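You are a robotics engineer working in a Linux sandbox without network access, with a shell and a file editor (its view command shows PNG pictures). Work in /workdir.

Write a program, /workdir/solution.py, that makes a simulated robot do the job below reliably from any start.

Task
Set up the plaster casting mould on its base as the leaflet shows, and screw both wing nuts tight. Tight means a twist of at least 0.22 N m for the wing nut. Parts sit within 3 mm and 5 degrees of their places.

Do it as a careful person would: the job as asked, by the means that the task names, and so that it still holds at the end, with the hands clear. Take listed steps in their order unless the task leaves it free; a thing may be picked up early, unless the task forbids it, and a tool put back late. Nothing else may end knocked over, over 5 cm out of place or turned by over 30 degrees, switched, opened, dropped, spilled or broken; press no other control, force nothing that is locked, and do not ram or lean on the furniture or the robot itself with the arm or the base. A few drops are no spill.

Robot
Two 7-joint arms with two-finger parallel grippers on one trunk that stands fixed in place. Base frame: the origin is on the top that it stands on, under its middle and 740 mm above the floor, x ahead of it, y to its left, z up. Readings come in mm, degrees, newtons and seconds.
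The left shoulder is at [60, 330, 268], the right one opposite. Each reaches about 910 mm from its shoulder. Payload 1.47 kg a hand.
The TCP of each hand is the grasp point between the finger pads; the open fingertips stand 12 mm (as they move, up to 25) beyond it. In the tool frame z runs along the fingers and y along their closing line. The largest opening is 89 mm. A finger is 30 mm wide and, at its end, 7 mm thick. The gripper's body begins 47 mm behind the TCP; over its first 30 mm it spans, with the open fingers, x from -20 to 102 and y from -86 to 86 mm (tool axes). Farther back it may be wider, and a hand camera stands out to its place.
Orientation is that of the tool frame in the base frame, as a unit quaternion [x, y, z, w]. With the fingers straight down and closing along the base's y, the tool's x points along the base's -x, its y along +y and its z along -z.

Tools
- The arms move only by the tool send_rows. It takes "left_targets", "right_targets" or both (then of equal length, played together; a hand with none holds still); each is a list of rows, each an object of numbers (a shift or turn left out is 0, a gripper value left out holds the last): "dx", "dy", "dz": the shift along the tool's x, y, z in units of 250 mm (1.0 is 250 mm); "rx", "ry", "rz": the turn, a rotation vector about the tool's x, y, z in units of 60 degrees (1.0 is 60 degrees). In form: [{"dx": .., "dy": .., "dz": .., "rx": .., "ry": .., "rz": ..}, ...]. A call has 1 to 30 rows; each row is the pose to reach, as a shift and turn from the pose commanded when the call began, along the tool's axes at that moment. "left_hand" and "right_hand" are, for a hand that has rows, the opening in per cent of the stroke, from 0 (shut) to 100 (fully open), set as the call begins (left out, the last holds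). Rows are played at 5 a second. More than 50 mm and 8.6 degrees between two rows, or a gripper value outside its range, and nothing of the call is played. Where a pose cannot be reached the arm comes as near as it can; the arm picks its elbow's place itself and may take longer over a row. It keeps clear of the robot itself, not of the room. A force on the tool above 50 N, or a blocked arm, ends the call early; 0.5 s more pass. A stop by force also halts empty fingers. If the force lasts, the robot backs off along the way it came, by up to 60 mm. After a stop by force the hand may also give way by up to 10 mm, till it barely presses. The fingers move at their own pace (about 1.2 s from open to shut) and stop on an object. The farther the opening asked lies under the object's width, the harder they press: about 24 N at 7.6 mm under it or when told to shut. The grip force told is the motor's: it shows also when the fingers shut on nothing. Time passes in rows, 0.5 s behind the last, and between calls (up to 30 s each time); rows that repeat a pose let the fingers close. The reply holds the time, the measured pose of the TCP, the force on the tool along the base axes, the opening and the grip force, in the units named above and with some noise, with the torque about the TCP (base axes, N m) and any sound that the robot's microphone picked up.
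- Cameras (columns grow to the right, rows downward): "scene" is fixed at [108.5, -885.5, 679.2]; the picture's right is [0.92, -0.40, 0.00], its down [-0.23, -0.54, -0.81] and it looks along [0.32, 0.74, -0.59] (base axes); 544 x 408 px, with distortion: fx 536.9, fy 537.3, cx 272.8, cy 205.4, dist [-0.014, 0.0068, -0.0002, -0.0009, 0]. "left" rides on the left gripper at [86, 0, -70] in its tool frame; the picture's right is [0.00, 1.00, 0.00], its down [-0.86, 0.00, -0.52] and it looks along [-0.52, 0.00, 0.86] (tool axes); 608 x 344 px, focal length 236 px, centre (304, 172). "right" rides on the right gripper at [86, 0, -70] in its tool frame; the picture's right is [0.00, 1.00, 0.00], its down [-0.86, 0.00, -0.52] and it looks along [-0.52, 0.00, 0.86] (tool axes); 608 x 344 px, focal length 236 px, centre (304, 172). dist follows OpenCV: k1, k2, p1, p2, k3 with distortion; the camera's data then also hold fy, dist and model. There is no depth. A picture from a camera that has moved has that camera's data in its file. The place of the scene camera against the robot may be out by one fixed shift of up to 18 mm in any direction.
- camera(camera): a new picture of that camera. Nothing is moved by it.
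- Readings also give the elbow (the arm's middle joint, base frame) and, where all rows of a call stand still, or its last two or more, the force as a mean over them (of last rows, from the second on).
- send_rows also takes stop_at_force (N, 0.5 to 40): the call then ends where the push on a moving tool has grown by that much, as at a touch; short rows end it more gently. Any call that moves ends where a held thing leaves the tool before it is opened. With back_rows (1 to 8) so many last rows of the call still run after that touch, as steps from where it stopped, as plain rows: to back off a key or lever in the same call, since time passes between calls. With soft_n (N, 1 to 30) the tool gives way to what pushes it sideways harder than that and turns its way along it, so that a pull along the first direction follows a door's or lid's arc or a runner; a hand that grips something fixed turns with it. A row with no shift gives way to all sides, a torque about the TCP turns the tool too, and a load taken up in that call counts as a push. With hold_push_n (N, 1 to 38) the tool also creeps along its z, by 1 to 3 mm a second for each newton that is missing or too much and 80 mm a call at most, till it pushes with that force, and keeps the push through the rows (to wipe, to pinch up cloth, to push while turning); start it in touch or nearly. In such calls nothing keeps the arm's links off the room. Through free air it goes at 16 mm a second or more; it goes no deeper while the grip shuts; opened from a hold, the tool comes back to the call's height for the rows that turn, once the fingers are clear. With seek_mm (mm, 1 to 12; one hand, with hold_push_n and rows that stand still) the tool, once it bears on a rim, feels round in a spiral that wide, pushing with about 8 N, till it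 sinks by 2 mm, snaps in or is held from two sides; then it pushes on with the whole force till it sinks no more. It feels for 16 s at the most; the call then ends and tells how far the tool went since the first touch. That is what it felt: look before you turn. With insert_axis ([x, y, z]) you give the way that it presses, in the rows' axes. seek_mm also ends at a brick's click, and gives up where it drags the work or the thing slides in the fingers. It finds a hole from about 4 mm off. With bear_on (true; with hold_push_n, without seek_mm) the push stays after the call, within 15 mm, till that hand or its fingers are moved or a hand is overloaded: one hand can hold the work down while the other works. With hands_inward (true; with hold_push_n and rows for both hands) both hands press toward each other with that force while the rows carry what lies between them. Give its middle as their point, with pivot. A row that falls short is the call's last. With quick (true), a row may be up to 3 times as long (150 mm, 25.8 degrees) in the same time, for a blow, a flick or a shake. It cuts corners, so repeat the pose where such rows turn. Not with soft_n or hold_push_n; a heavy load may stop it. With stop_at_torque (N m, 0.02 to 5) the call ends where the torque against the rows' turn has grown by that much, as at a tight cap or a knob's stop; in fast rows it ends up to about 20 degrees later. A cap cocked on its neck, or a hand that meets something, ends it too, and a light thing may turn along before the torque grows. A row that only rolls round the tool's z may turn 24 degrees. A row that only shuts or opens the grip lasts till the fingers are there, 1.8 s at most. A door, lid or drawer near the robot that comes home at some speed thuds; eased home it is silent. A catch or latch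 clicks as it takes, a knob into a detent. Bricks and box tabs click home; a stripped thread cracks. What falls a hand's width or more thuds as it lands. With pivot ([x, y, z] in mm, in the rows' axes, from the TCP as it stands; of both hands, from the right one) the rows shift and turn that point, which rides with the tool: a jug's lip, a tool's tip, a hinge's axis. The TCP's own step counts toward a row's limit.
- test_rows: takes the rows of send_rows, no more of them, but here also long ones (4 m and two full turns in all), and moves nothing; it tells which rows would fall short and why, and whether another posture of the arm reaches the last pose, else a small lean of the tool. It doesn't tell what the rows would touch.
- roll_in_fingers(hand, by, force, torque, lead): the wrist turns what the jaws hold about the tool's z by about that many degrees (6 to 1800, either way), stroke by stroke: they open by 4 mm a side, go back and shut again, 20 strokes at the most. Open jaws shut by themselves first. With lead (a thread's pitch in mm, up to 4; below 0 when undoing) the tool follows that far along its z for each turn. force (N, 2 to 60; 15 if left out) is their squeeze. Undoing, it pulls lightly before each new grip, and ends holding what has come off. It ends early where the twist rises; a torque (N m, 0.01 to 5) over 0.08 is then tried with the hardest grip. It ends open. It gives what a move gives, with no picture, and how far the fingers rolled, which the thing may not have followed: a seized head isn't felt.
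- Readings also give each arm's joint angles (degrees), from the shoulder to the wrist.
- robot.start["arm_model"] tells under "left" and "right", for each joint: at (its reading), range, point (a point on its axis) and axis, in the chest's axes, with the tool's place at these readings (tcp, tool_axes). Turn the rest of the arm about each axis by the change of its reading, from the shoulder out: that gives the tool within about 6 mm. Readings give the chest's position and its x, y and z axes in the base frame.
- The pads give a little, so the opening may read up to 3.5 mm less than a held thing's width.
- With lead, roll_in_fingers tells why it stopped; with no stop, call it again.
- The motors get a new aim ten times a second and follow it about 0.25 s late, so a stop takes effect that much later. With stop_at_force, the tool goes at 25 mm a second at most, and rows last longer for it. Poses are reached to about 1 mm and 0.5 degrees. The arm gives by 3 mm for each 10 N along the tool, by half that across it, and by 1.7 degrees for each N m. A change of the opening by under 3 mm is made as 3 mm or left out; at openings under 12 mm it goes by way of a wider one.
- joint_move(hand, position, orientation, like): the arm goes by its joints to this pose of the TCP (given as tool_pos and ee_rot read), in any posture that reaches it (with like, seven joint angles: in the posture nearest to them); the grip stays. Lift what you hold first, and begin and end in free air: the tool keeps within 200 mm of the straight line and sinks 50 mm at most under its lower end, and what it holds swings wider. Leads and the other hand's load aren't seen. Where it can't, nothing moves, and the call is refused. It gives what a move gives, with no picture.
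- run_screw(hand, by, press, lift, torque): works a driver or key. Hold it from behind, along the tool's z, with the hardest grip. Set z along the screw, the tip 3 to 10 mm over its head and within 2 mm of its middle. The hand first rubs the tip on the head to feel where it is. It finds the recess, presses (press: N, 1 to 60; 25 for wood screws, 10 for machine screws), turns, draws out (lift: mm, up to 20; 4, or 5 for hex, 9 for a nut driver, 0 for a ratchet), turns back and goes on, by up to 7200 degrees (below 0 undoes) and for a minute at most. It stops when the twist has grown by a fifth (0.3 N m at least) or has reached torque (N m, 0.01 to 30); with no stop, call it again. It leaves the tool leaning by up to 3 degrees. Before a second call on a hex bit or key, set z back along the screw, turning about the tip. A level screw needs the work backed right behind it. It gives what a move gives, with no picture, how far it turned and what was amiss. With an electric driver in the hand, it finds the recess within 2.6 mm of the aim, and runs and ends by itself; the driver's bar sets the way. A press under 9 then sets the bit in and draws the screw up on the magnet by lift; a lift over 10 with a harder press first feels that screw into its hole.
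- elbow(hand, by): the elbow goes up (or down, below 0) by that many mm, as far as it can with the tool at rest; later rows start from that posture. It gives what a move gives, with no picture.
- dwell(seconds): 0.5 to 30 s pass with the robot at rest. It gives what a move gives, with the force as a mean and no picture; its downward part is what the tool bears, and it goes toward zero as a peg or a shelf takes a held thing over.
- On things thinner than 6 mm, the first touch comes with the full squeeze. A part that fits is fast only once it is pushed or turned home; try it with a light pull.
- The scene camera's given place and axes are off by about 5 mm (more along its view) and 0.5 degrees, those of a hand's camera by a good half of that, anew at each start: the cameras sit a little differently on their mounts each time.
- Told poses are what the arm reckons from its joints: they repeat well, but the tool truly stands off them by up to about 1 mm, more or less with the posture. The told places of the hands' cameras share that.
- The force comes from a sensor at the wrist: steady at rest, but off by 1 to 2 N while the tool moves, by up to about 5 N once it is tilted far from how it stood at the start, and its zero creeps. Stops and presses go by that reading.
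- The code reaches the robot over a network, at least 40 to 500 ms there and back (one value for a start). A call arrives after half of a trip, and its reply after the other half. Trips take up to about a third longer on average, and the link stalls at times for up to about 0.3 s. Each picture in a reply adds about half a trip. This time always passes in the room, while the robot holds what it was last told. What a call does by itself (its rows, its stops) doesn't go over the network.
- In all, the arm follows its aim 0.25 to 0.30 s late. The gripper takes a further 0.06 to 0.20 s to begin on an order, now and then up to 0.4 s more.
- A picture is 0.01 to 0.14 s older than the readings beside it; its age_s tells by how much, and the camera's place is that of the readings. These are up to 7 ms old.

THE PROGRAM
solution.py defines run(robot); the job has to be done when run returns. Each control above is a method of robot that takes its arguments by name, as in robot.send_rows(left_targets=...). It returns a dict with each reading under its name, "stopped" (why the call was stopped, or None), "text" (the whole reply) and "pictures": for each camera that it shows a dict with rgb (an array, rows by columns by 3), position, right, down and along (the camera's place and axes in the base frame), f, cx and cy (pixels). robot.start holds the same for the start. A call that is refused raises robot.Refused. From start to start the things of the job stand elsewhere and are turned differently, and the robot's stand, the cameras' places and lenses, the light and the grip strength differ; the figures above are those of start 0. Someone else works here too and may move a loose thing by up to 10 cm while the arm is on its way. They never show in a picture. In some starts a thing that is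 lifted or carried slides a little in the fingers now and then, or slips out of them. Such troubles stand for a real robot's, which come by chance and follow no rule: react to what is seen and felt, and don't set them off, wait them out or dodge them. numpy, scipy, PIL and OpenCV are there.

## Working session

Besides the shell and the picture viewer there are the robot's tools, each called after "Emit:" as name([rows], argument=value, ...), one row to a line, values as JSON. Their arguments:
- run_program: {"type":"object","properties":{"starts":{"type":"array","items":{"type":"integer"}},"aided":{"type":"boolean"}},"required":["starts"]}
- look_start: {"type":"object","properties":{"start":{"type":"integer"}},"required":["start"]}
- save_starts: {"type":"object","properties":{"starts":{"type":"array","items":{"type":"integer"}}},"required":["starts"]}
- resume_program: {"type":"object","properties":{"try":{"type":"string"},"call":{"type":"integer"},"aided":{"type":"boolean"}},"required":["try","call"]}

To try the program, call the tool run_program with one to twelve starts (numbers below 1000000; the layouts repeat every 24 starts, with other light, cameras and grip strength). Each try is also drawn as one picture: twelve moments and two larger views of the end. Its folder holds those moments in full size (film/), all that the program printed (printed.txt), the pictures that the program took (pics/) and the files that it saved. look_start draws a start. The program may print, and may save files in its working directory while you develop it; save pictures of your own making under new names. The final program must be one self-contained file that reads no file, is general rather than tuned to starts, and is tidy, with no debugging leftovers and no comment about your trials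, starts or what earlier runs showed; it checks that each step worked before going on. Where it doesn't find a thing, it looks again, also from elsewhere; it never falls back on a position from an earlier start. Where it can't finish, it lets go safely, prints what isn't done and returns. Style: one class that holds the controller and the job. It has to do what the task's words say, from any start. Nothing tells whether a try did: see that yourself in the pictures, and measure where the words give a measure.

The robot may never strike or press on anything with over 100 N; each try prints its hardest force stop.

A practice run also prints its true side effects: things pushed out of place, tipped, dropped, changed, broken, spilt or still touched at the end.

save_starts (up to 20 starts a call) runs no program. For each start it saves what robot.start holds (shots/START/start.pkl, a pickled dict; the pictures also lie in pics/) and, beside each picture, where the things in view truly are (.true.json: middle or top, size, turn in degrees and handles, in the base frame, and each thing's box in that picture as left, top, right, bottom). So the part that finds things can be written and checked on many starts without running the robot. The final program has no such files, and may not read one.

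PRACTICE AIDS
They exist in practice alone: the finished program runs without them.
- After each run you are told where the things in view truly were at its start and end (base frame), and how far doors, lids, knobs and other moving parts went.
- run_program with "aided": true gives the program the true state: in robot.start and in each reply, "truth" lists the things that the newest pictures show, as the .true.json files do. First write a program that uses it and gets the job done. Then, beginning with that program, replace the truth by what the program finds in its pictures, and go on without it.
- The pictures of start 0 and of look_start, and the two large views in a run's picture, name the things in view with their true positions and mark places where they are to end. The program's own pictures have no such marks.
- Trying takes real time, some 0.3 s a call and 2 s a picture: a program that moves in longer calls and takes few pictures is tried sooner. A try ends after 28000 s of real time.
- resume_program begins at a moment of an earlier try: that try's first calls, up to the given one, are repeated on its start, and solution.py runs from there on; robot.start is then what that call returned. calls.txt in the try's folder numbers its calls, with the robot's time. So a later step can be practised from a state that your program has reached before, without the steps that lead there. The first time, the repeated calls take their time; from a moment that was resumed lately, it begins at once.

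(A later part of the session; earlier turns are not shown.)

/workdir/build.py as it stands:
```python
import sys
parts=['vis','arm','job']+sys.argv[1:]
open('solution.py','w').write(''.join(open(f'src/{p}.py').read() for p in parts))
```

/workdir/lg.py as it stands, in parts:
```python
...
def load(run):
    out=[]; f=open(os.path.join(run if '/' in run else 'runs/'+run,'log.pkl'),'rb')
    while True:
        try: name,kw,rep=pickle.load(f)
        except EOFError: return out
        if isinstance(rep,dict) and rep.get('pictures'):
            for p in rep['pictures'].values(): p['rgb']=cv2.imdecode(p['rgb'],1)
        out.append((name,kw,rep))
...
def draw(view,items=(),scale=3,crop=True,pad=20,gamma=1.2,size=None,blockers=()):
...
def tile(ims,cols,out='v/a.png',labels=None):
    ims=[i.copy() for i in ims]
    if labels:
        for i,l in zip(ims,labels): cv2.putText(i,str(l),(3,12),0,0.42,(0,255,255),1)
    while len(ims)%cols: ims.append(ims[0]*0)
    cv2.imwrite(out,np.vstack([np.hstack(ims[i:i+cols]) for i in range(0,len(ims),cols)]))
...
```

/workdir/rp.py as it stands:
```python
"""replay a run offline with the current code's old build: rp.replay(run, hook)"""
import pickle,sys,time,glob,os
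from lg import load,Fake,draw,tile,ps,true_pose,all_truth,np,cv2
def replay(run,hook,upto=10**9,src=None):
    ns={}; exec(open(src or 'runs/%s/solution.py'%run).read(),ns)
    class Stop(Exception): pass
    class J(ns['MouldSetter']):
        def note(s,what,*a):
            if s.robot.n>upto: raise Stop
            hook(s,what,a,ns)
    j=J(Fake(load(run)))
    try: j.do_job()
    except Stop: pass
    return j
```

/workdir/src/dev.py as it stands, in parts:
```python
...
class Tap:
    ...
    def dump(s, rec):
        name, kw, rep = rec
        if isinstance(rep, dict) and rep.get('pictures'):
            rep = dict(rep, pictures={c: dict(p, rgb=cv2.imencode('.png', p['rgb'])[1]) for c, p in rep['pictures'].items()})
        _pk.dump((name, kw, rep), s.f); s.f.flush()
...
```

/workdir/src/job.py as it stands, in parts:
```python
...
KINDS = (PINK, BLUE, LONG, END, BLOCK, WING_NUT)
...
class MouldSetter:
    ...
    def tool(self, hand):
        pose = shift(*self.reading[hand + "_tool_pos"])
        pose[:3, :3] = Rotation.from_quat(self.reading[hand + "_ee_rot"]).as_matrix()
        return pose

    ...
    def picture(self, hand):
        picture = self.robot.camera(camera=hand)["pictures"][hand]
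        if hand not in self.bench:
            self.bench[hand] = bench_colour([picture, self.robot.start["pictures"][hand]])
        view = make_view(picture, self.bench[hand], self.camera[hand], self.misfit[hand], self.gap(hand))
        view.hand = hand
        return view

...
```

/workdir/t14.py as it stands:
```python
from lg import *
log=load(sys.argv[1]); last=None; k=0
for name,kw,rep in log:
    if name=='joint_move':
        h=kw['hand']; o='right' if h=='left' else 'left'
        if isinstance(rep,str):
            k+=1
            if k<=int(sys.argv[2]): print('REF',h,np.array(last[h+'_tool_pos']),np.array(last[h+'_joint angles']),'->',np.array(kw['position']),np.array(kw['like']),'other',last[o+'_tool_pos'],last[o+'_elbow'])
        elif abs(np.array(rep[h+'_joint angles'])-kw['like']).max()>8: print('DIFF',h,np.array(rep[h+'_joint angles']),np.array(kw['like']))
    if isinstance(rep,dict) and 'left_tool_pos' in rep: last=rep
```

```bash
cd /workdir; for s in 12 1 8 5; do echo == $s; grep -E "Setback|peck|CONFIRM|REFUSED|t=" runs/017_start$s/log.txt | cut -c1-130 | awk '/peck/{printf "%s%s%s:%s ", $1,$3,$4,$(NF-3); next}{print}' | head -48; done
```

```text
== 12
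#49[00]:3.5 #52 CONFIRM blue mould [ 0.7  0.5  0.5  0.   0.2 -0.2] q0.64 t 107.7
#68[00]:1.2 #71 CONFIRM pink mould [-1.1  0.4  0.4  0.   0.2 -0. ] q0.85 t 143.6
#87[00]:-0.5 #90 CONFIRM long board [-0.6  0.1 -0.   0.   0.1  0. ] q0.90 t 180.6
#106[00]:2.9 #110[0:23.6 #114[01]:2.8 #118[-10]:-0.4 #121 CONFIRM long board [-0.9  0.3 -0.  -0.   0.  -0.1] q0.80 t 232.9
#137[00]:3.5 #141[0:-0.4 #144 CONFIRM long board [-0.7  0.2 -0.6  0.1 -0.   0. ] q0.86 t 274.3
#160[00]:18.8 #164[0:0.4 #167 CONFIRM end board [ 0.2 -1.6 -0.2 -0.1 -0.1 -0. ] q0.86 t 315.7
#183[00]:31.5 #187[0:34.0 #191[01]:31.4 #195[-10]:34.3 #199[10]:31.2 #203[-1-1]:34.2 #207[-11]:31.5 #211[1:34.4 #215[11]:31.5 #219[0:34.6 #223[02]:31.4 #227[-20]:34.4 #231[20]:33.3 Setback: the end board doesn't go into its place
#251[00]:22.2 #255[0:21.9 #259[01]:41.4 #263[-10]:7.6 #267[10]:22.0 #271[-1-1]:13.2 #275[-11]:42.2 #279[1:20.7 #283[11]:41.5 #287[0:23.8 #291[02]:43.8 #295[-20]:27.7 #299[20]:27.1 Setback: the end board doesn't go into its place
Setback: the end board is no longer where it was
#324[00]:37.2 #328[0:49.0 #332[01]:29.5 #336[-10]:46.9 #340[10]:29.4 #344[-1-1]:37.0 #348[-11]:39.2 #352[1:38.9 #356[11]:34.9 Setback: something is in the hand's way
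   REFUSED joint_move it found no way there; nothing moved
Setback: the left hand can't get over the end board
   REFUSED joint_move it found no way there; nothing moved
Setback: the left hand can't get over the end board
Setback: the end board is no longer where it was
Setback: the end board is no longer where it was
== 1
#48[00]:0.1 #51 CONFIRM blue mould [-0.6 -0.8  0.5  0.   0.  -0. ] q0.96 t 115.5
Setback: the pink mould is no longer where it was
#72[00]:2.5 #75 CONFIRM pink mould [ 1.   0.2  0.6  0.  -0.   0. ] q0.95 t 172.3
#91[00]:23.7 #95[0:23.6 #99[01]:-0.4 #102 CONFIRM long board [-1.  -0.3  0.5 -0.   0.1 -0.2] q0.82 t 224.4
#118[00]:-0.3 #121 CONFIRM long board [-1.8 -0.3  0.3  0.   0.1 -0.1] q0.68 t 266.6
#137[00]:23.3 #141[0:23.2 #145[01]:23.0 #149[-10]:22.9 #153[10]:23.0 #157[-1-1]:23.0 #161[-11]:22.8 #165[1:22.7 #169[11]:21.7 #173[0:23.2 #177[02]:-0.8 #180 CONFIRM long board [-0.8  0.2 -0.4 -0.1  0.   0.2] q0.86 t 356.2
   REFUSED joint_move it found no way there; nothing moved
Setback: the left hand can't get over the end board
   REFUSED joint_move it found no way there; nothing moved
   REFUSED joint_move it found no way there; nothing moved
Setback: the end board can't be brought to its place
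   REFUSED joint_move it found no way there; nothing moved
Setback: the end board can't be brought to its place
#222[00]:30.1 #226[0:36.4 #230[01]:38.3 #234[-10]:38.0 #238[10]:38.1 #242[-1-1]:38.2 #246[-11]:38.3 #250[1:38.1 #254[11]:38.1 #258[0:46.7 #262[02]:47.6 #266[-20]:36.9 #270[20]:36.9 Setback: the end board doesn't go into its place
   #280 t=542.8 send_rows ['left hand out of reach, approached as far as the arm can: row 1 (row 1: the arm would meet the other a
Setback: something is in the hand's way
   REFUSED joint_move it found no way there; nothing moved
Setback: the left hand can't get over the end board
   REFUSED joint_move it found no way there; nothing moved
Setback: the end board can't be brought to its place
   #295 t=577.5 send_rows ['left hand out of reach, approached as far as the arm can: row 1 (row 1: the arm would meet the other a
Setback: something is in the hand's way
== 8
#48[00]:0.7 #51 CONFIRM blue mould [ 5.4 -0.1  4.8  0.   0.1  0. ] q0.81 t 116.5
Setback: the blue mould doesn't sit in its place
#67[00]:3.9 #70 CONFIRM blue mould [ 3.4  0.2  1.7  0.   0.  -0.2] q0.65 t 158.5
   REFUSED joint_move it found no way there; nothing moved
   REFUSED joint_move it found no way there; nothing moved
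Setback: the pink mould can't be brought to its place
   REFUSED joint_move it found no way there; nothing moved
   REFUSED joint_move it found no way there; nothing moved
Setback: the pink mould can't be brought to its place
   REFUSED joint_move it found no way there; nothing moved
   REFUSED joint_move it found no way there; nothing moved
Setback: the pink mould can't be brought to its place
   REFUSED joint_move it found no way there; nothing moved
   REFUSED joint_move it found no way there; nothing moved
Setback: the pink mould can't be brought to its place
   REFUSED joint_move it found no way there; nothing moved
   REFUSED joint_move it found no way there; nothing moved
Setback: the pink mould can't be brought to its place
   REFUSED joint_move it found no way there; nothing moved
   REFUSED joint_move it found no way there; nothing moved
Setback: the pink mould can't be brought to its place
   REFUSED joint_move it found no way there; nothing moved
Setback: the pink mould can't be brought to its place
   REFUSED joint_move it found no way there; nothing moved
   REFUSED joint_move it found no way there; nothing moved
Setback: the pink mould can't be brought to its place
== 5
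   REFUSED joint_move it found no way there; nothing moved
   #27 t=54.7 send_rows ['left hand out of reach, approached as far as the arm can: row 1 (row 1: the arm would meet the other arm
   REFUSED joint_move it found no way there; nothing moved
   #28 t=55.9 send_rows ['left hand out of reach, approached as far as the arm can: row 1 (row 1: the arm would meet the other arm
#49[00]:4.2 #52 CONFIRM blue mould [ 1.8  0.2  4.6 -0.  -0.2  0. ] q0.79 t 115.6
Setback: the blue mould doesn't sit in its place
#68[00]:4.0 #71 CONFIRM blue mould [ 0.5 -0.2  0.3  0.   0.1  0.2] q0.72 t 158.1
#87[00]:4.4 #90 CONFIRM pink mould [ 0.3  0.2  0.2 -0.  -0.1 -0.1] q0.98 t 199.3
#106[00]:23.3 #110[0:23.3 #114[01]:23.5 #118[-10]:-0.1 #121 CONFIRM long board [ 1.  -0.  -0.2  0.   0.2  0.1] q0.93 t 258.8
   REFUSED joint_move it found no way there; nothing moved
   REFUSED joint_move it found no way there; nothing moved
Setback: the long board can't be brought to its place
   REFUSED joint_move it found no way there; nothing moved
   REFUSED joint_move it found no way there; nothing moved
Setback: the long board can't be brought to its place
   REFUSED joint_move it found no way there; nothing moved
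   #158 t=353.9 send_rows ['left hand out of reach, approached as far as the arm can: row 1 (row 1: the arm would meet the other a
Setback: something is in the hand's way
   REFUSED joint_move it found no way there; nothing moved
   #174 t=395.3 send_rows ['left hand out of reach, approached as far as the arm can: row 1 (row 1: the arm would meet the other a
Setback: something is in the hand's way
   REFUSED joint_move it found no way there; nothing moved
#193[00]:6.1 #197[0:23.4 #201[01]:6.2 #205[-10]:6.6 #209[10]:6.3 #213[-1-1]:5.7 #217[-11]:4.5 #221[1:4.2 #225[11]:4.2 #229[0:23.6 #233[02]:4.1 #237[-20]:4.3 #241[20]:4.3 Setback: the long board doesn't go into its place
   REFUSED joint_move it found no way there; nothing moved
#262[00]:2.6 #266[0:2.9 #270[01]:2.6 #274[-10]:4.5 #278[10]:0.0 #281 CONFIRM long board [ 1.8  0.   0.1 -0.   0.1  0.1] q0.93 t 604.5
Setback: the long board is no longer where it was
#300[00]:3.1 #304[0:2.7 #308[01]:4.0 #312[-10]:0.1 #315 CONFIRM long board [ 0.4 -0.   0.1  0.  -0.  -0. ] q0.76 t 677.0
#331[00]:0.1 #334 CONFIRM end board [-0.  -0.3  0.4  0.1 -0.3 -0.1] q0.85 t 716.5
#366[00]:30.4 #370[0:13.4 #374[01]:35.8 #378[-10]:32.0 #382[10]:31.7 #386[-1-1]:31.9 #390[-11]:44.4 #394[1:31.9 #398[11]:44.4 #402[0:45.0 #406[02]:45.3 #410[-20]:32.8 #414[20]:32.1 Setback: the end board doesn't go into its place
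Setback: the end board is no longer where it was
#436[00]:27.1 #440[0:22.9 #444[01]:24.1 #448[-10]:3.2 #452[10]:24.0 #456[-1-1]:22.3 #460[-11]:46.7 #464[1:32.8 #468[11]:46.6 #472[0:25.6 #476[02]:24.0 #480[-20]:22.9 #484[20]:23.5 Setback: the end board doesn't go into its place
#504[00]:26.9 #508[0:14.9 #512[01]:8.6 #516[-10]:9.2 #520[10]:-1.0 #523 CONFIRM end board [ 3.4  0.4 -0.1  0.  -0.  -0. ] q0.78 t 1073.4
Setback: the clamp is no longer where it was
Setback: the clamp is no longer where it was
   REFUSED joint_move it found no way there; nothing moved
Setback: the clamp can't be brought to its place
Setback: the clamp is no longer where it was
Setback: the clamp is no longer where it was
#562[00]:0.3 #565 CONFIRM clamp [-0.3 -0.1  0.3 -0.   0.1 -0.1] q1.00 t 1163.6
#581[00]:1.0 #584 CONFIRM clamp [ 0.7  0.2 -0.2  0.  -0.  -0.3] q1.00 t 1204.7
Setback: no grip on the wing nut is within reach
Setback: no grip on the wing nut is within reach
Setback: no grip on the wing nut is within reach
Setback: no grip on the wing nut is within reach
Setback: no grip on the wing nut is within reach
Setback: no grip on the wing nut is within reach
Setback: no grip on the wing nut is within reach
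Setback: no grip on the wing nut is within reach
```

```bash
cd /workdir; sed -n '/^#144 CONFIRM/,/^#199/p' runs/017_start12/log.txt | cut -c1-150; echo; sed -n '/^TAKE/,/^#70 CONF/p' runs/017_start8/log.txt | head -34 | cut -c1-150
```

```text
#144 CONFIRM long board [-0.7  0.2 -0.6  0.1 -0.   0. ] q0.86 t 274.3
TAKE end board right grip [ 29.  -0.  49.   0.  -0. 180.] gap 31 cost 8.6
#148 find end board [ 274.2 -303.9    5.8    0.1] 0.88 [0.84 0.79]
#148    follow [ 274.2 -303.9    5.8    0.1] 0.29
#150 find end board [ 279.8 -303.7    5.8   -0.2] 0.95 [0.91 0.81]
#150    follow [ 279.8 -303.7    5.8   -0.2] 0.09
#156 held [-0.  -0.3 -0.  -0. ] q0.78 | [-0.4 -0.3  0.1  0.1] q0.81 | [-1.3 -0.4  0.  -0.2] q0.82
#156 find base [ 238.9 -118.2    0.2   85.1] 0.92 [0.86 0.52]
#156    follow [ 239.  -118.1    0.2   85.1] 0.01
#158 held [-0.  -0.1 -0.   0. ] q0.65 | [ 0.2 -0.1 -0.   0.4] q0.66 | [-15.    0.2  -1.3  10. ] q0.66
#158 find base [ 238.7 -117.9    0.1   85.2] 0.90 [0.71 0.16]
#158    follow [ 238.7 -117.9    0.    85.2] -0.00
#160 peck [0 0] short 18.8 [-0.3, -0.3, 0.6]
#162 held [ 0. -0.  0.  0.] q0.65 | [ 0.1  0.  -0.   0.2] q0.64 | [-4.   0.1  1.8  7.6] q0.60
#162 find base [ 238.7 -118.3    0.1   85.1] 0.93 [0.88 0.12]
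#162    follow [ 238.8 -118.    -0.    85.1] 0.02
#164 peck [ 0 -1] short 0.4 [0.3, 0.0, -0.1]
#167 find base [ 238.6 -118.3    0.1   85.2] 0.94 [0.9  0.08]
#167    follow [ 238.6 -117.9   -0.1   85.2] 0.03
#167 CONFIRM end board [ 0.2 -1.6 -0.2 -0.1 -0.1 -0. ] q0.86 t 315.7
TAKE end board right grip [ 29.  -0.  49.   0.  -0. 180.] gap 31 cost 7.7
#171 find end board [ 273.6 -345.7    5.9   -0. ] 0.88 [0.79 0.67]
#171    follow [ 273.6 -345.7    5.9   -0. ] 0.31
#173 find end board [ 278.4 -345.7    5.9   -0.1] 0.85 [0.8  0.74]
#173    follow [ 273.8 -345.7    5.9   -0.1] 0.00
#179 held [ 0.  -0.2 -0.   0. ] q0.39 | [ 0.2 -0.3 -0.1  0.1] q0.40 | [-1.3 -0.3 -5.9 -7.5] q0.61
#179 find base [ 240.1 -118.7   -0.1   85.2] 0.90 [0.87 0.12]
#179    follow [ 240.1 -118.7   -0.1   85.2] 0.12
#181 held [ 0.  -0.1  0.   0. ] q0.43 | [ 0.1 -0.1  0.1 -0. ] q0.43 | [-14.9  -0.1  -2.7  10. ] q0.65
#181 find base [ 238.2 -118.5    0.    85.2] 0.92 [0.84 0.37]
#181    follow [ 238.2 -118.5    0.    85.2] 0.15
#183 peck [0 0] short 31.5 [0.2, -0.2, 0.6]
#185 held [-0.  -0.1  0.   0. ] q0.51 | [-0.1 -0.1  0.1  0. ] q0.51 | [ 3.6 -0.1  5.  15. ] q0.54
#185 find base [ 238.3 -118.6    0.2   85.2] 0.91 [0.31 0.23]
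#185    follow [ 238.4 -118.6    0.1   85.2] -0.00
#187 peck [ 0 -1] short 34.0 [0.2, -1.7, 0.4]
#189 held [-0.  0. -0.  0.] q0.56 | [-0.1  0.1 -0.   0.1] q0.55 | [ 4.3  0.1 -6.  -7.6] q0.54
#189 find base [ 238.4 -118.5    0.1   85.2] 0.94 [0.59 0.29]
#189    follow [ 238.4 -118.6    0.    85.2] 0.00
#191 peck [0 1] short 31.4 [0.3, -0.1, 0.7]
#193 held [-0.   0.1 -0.  -0. ] q0.53 | [ 0.   0.1 -0.  -0. ] q0.53 | [ 3.5  0.3 -6.  -5. ] q0.53
#193 find base [ 238.9 -117.9    0.    85.2] 0.95 [0.7  0.16]
#193    follow [ 238.7 -118.5    0.1   85.2] 0.02
#195 peck [-1  0] short 34.3 [0.4, -0.6, 0.6]
#197 held [-0.  0. -0.  0.] q0.53 | [-0.   0.1 -0.  -0. ] q0.53 | [ 3.7  0.1 -4.5 -4.9] q0.53
#197 find base [ 238.5 -118.5    0.1   85.2] 0.93 [0.54 0.3 ]
#197    follow [ 238.5 -118.6    0.1   85.2] 0.00
#199 peck [1 0] short 31.2 [0.2, -0.4, 0.9]

TAKE blue mould left grip [  0.  -0.  31.   0.  -0. 180.] gap 69 cost 3.7
#36 find blue mould [224.9 -21.6   0.  155.5] 0.92 [0.88 0.59]
#36    follow [224.8 -21.5   0.  155.5] -0.00
#38 find blue mould [224.3 -21.4   0.1 155.4] 0.97 [0.93 0.61]
#38    follow [224.3 -21.4   0.1 155.4] 0.00
#44 held [0.  0.5 0.  0. ] q0.51 | [ 0.2  0.5  0.2 -0.1] q0.46 | [-1.6  0.2  4.1 -2.4] q0.75
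#44 find base [ 272.6 -283.5    0.1   89. ] 0.87 [0.84 0.82]
#44    follow [ 272.6 -283.5    0.1   89. ] 0.01
#46 held [0.  0.1 0.  0. ] q0.66 | [ 0.   0.2 -0.1  0.1] q0.65 | [ 0.1 -0.   6.2 -4.9] q0.71
#46 find base [ 272.7 -282.6    0.3   88.9] 0.94 [0.9  0.89]
#46    follow [ 272.7 -283.5    0.3   88.9] -0.01
#48 peck [0 0] short 0.7 [-0.5, 1.2, 2.9]
#51 find base [ 272.7 -283.4    0.2   89.3] 0.94 [0.89 0.73]
#51    follow [ 272.9 -283.1    0.2   88.9] -0.00
#51 CONFIRM blue mould [ 5.4 -0.1  4.8  0.   0.1  0. ] q0.81 t 116.5
Setback: the blue mould doesn't sit in its place
TAKE blue mould left grip [-0.  0. 31.  0. -0.  0.] gap 69 cost 4.4
#55 find blue mould [ 302.6 -290.8   23.   -91. ] 0.85 []
#55    follow [ 301.9 -290.5   23.   -91. ] 0.03
#57 find blue mould [ 301.8 -291.8   23.   -90.9] 0.74 []
#57    follow [ 301.9 -290.6   23.1  -90.9] 0.00
#63 held [0.  0.2 0.  0. ] q0.87 | [ 0.3  0.2  0.1 -0.2] q0.88 | [ 0.3  0.2  0.1 -0.2] q0.88
#63 find base [ 273.1 -282.7    0.2   89.1] 0.82 [0.8  0.78]
#63    follow [ 273.1 -282.7    0.2   89.1] -0.00
#65 held [-0.  0. -0. -0.] q0.69 | [ 0.1  0.   0.1 -0.2] q0.68 | [-0.3  0.2  2.7 -2.4] q0.75
#65 find base [ 272.9 -284.5    0.1   89.1] 0.96 [0.2 0.1]
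#65    follow [ 273.  -282.7    0.1   89.1] -0.00
#67 peck [0 0] short 3.9 [0.3, -1.2, -1.1]
#70 find base [ 272.8 -284.     0.1   89.1] 0.88 [0.83 0.83]
#70    follow [ 272.8 -282.3    0.1   89.1] 0.01
#70 CONFIRM blue mould [ 3.4  0.2  1.7  0.   0.  -0.2] q0.65 t 158.5
TAKE pink mould left grip [  0.  -0.  31.   0.  -0. 180.] gap 69 cost 8.6
#74 find pink mould [469.7 -56.8   0.3 106.9] 0.96 [0.91 0.58]
#74    follow [469.5 -56.9   0.3 106.9] 0.02
```

```bash
cd /workdir; for s in 12 1 8 5; do python t14.py 017_start$s 30 | grep REF | sed 's/other.*//' | awk '{$2=$2};1' | sed -E 's/\] \[[^]]*\] ->/] ->/' | sort -u -t'>' -k2,2 | cut -c1-140; done; python - <<'E'
from lg import *
for name,kw,rep in load('017_start5'):
    if isinstance(rep,dict) and 'meet the other' in rep.get('text',''): print(rep['left_tool_pos'],rep['left_ee_rot'],rep['left_elbow'],[l for l in rep['text'].split('\n') if 'meet' in l][0][:400]); break
E
```

```text
REF left [299.6 399.7 329.6] -> [ 228.54 -344.81 210. ] [ 83.97 47.13 0. 54.97 -25.85 76.43 -90.71]
REF left [299.6 399.7 329.6] -> [ 228.54 -344.81 210. ] [ 83.97 47.18 0. 54.89 -25.84 76.46 89.28]
REF left [ 249.9 -303.6 209.3] -> [ 133.11 -105.62 210. ] [ 80.51 -4.11 0. 124.66 -0.07 59.45 4.07]
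REF left [ 307.4 -303.5 210.8] -> [ 146.62 -161.73 210. ] [ 80.05 6.56 0. 112.13 -0.06 61.31 3.6 ]
REF left [ 249.9 -303.6 209.3] -> [ 146.67 -161.96 210. ] [ 41.99 8.52 40. 111.99 -6.28 61.6 -171.8 ]
REF left [ 299.2 -303.5 209.7] -> [ 148.11 -161.51 210. ] [ 79.87 6.6 0. 112.06 -0.06 61.38 3.65]
REF left [ 292.1 -304.8 203.4] -> [ 237.31 -304.43 210. ] [ 77.14 38.96 0. 65.43 -8.35 74.35 -100.04]
REF left [ 223.1 -174.7 209.1] -> [ 250.24 -304.11 210. ] [ 73.31 41.95 0. 59.84 -0. 78.2 -106.51]
REF left [476. -78.9 210. ] -> [ 243.37 -307.05 210. ] [ 73.94 42.22 0. 59.42 0.02 78.36 -17. ]
REF left [461.6 -30.4 209.7] -> [ 243.38 -306.65 210. ] [ 73.94 42.14 0. 59.54 0.02 78.31 162.99]
REF left [460.9 -31.6 210. ] -> [ 243.38 -306.85 210. ] [ 73.94 42.15 0. 59.52 0.02 78.31 -17.01]
REF left [468.7 -55.3 209.4] -> [ 243.78 -282. 210. ] [ 73.29 35.39 0. 70.61 0.02 73.99 162.34]
REF left [469.2 -56.6 209.4] -> [ 243.78 -282.14 210. ] [ 73.29 35.39 0. 70.62 0.02 73.99 -17.66]
REF left [467.8 -54.6 209.1] -> [ 243.78 -282.16 210. ] [ 73.3 35.43 0. 70.54 0.02 74.02 162.35]
REF left [468.3 -54.6 209.9] -> [ 243.78 -282.18 210. ] [ 73.29 35.4 0. 70.6 0.02 74. -17.66]
REF left [468.3 -54.6 209.9] -> [ 243.79 -281.54 210. ] [ 73.28 35.28 0. 70.79 0.02 73.92 162.33]
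REF left [467.8 -54.6 209.1] -> [ 243.79 -281.56 210. ] [ 73.28 35.24 0. 70.85 0.02 73.9 -17.67]
REF left [469.2 -56.6 209.4] -> [ 243.79 -281.59 210. ] [ 73.28 35.29 0. 70.77 0.02 73.93 162.33]
REF left [468.7 -55.3 209.4] -> [ 243.79 -281.72 210. ] [ 73.28 35.28 0. 70.78 0.02 73.93 -17.67]
REF left [470. -62. 208.5] -> [ 243.92 -273.87 210. ] [ 71.42 19.22 0. 101.64 10.14 40.65 -26.14]
REF left [461.6 -30.4 209.7] -> [ 244.19 -257.07 210. ] [ 72.58 29.6 0. 79.73 0.02 70.66 -18.37]
REF left [476. -78.9 210. ] -> [ 244.2 -256.67 210. ] [ 72.58 29.55 0. 79.81 0.02 70.63 161.63]
REF left [460.9 -31.6 210. ] -> [ 244.2 -256.87 210. ] [ 72.59 29.6 0. 79.75 0.02 70.65 161.63]
REF left [ 457.7 -215.9 210.3] -> [ 177.38 -200.95 210. ] [ 77.53 14.94 0. 101.11 0.03 63.98 -10.42]
REF left [ 458. -214.9 209.7] -> [ 177.39 -201.25 210. ] [ 77.55 14.98 0. 101.06 0.03 63.99 169.59]
REF left [ 458. -214.9 209.7] -> [ 177.41 -201.77 210. ] [ 77.55 15.09 0. 100.9 0.03 64.04 -10.4 ]
REF left [ 457.7 -215.9 210.3] -> [ 177.42 -202.06 210. ] [ 77.56 15.13 0. 100.85 0.03 64.05 169.61]
REF left [ 497.3 -205.7 210. ] -> [ 177.79 -209.4 210. ] [79.06 35.48 0. 68.68 -2.97 95.6 -8.63]
REF left [ 457.7 -233.3 209.7] -> [ 178.24 -226.26 210. ] [ 78. 19.79 0. 94.33 0.03 65.91 -10.08]
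REF left [ 458.4 -195.3 209.4] -> [ 178.29 -226.21 210. ] [77.99 19.79 0. 94.32 0.03 65.92 -9.96]
REF left [ 458.1 -181.1 210.2] -> [ 179.3 -245.23 210. ] [78.28 23.59 0. 88.79 0.03 67.62 -9.59]
REF left [299.7 400.4 330. ] -> [ 218.85 -202.14 170.06] [ 76.83 17.9 0. 104.62 -11.84 56.08 85.3 ]
REF left [ 219.1 -196.9 176.6] -> [ 235.34 -216.51 170.06] [ 73.24 30.91 0. 82.77 -2.61 76. 166.05]
REF left [ 390.9 -364.1 209.3] -> [ 237.13 -300.42 210. ] [ 73.06 23.35 0. 95.78 7.73 41.67 160.02]
[219.1, -196.9, 176.6] [0.984, -0.155, 0.087, 0.013] [92.0, 211.0, 539.0] left hand out of reach, approached as far as the arm can: row 1 (row 1: the arm would meet the other arm; short by 14.0 mm and 0.0 degrees)
```

```bash
cd /workdir; cat > t16.py <<'E'
from lg import *
import rp, io, contextlib
def grab(run,upto):
    H={}
    def hook(s,what,a,ns):
        if what=='held': H[s.robot.n]=(a[1],a[0].part.kind.name,[a[1].tool@a[0].held]+[p for p,q in a[2]])
        if what=='follow' and a[0].kind.name!='base': H[s.robot.n]=(s.lastview,a[0].kind.name,[a[0].pose])
        if what=='find': pass
    ns=None
    with contextlib.redirect_stdout(io.StringIO()):
        try: rp.replay(run,hook,upto)
        except RuntimeError: pass
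    return H
E
python - <<'E'
s=open('/workdir/rp.py').read()
s=s.replace("    j=J(","        def picture(s,h):\n            s.lastview=super().picture(h); return s.lastview\n    j=J(")
open('/workdir/rp.py','w').write(s)
E
cat > t17.py <<'E'
from t16 import *
KN={k.name:k for k in KINDS}
H8=grab('017_start8',47); H=grab('017_start12',182)
pickle.dump({k:{n:(dict(vars(v),blockers=v.blockers[:1],maps={}),name,P) for n,(v,name,P) in h.items()} for k,h in (('8',H8),('12',H))},open('/tmp/h.pkl','wb'))
ims=[]
for h,n,k in ((H8,44,0),(H8,44,3),(H,148,0),(H,173,0),(H,179,0),(H,158,0)):
    v,name,P=h[n]; v.blockers=v.blockers[:1]
    ims.append(draw(v,[(KN[name].shape,P[k])],size=(500,700),pad=25))
tile(ims,3)
E
python t17.py
```

```text
(no output)
```

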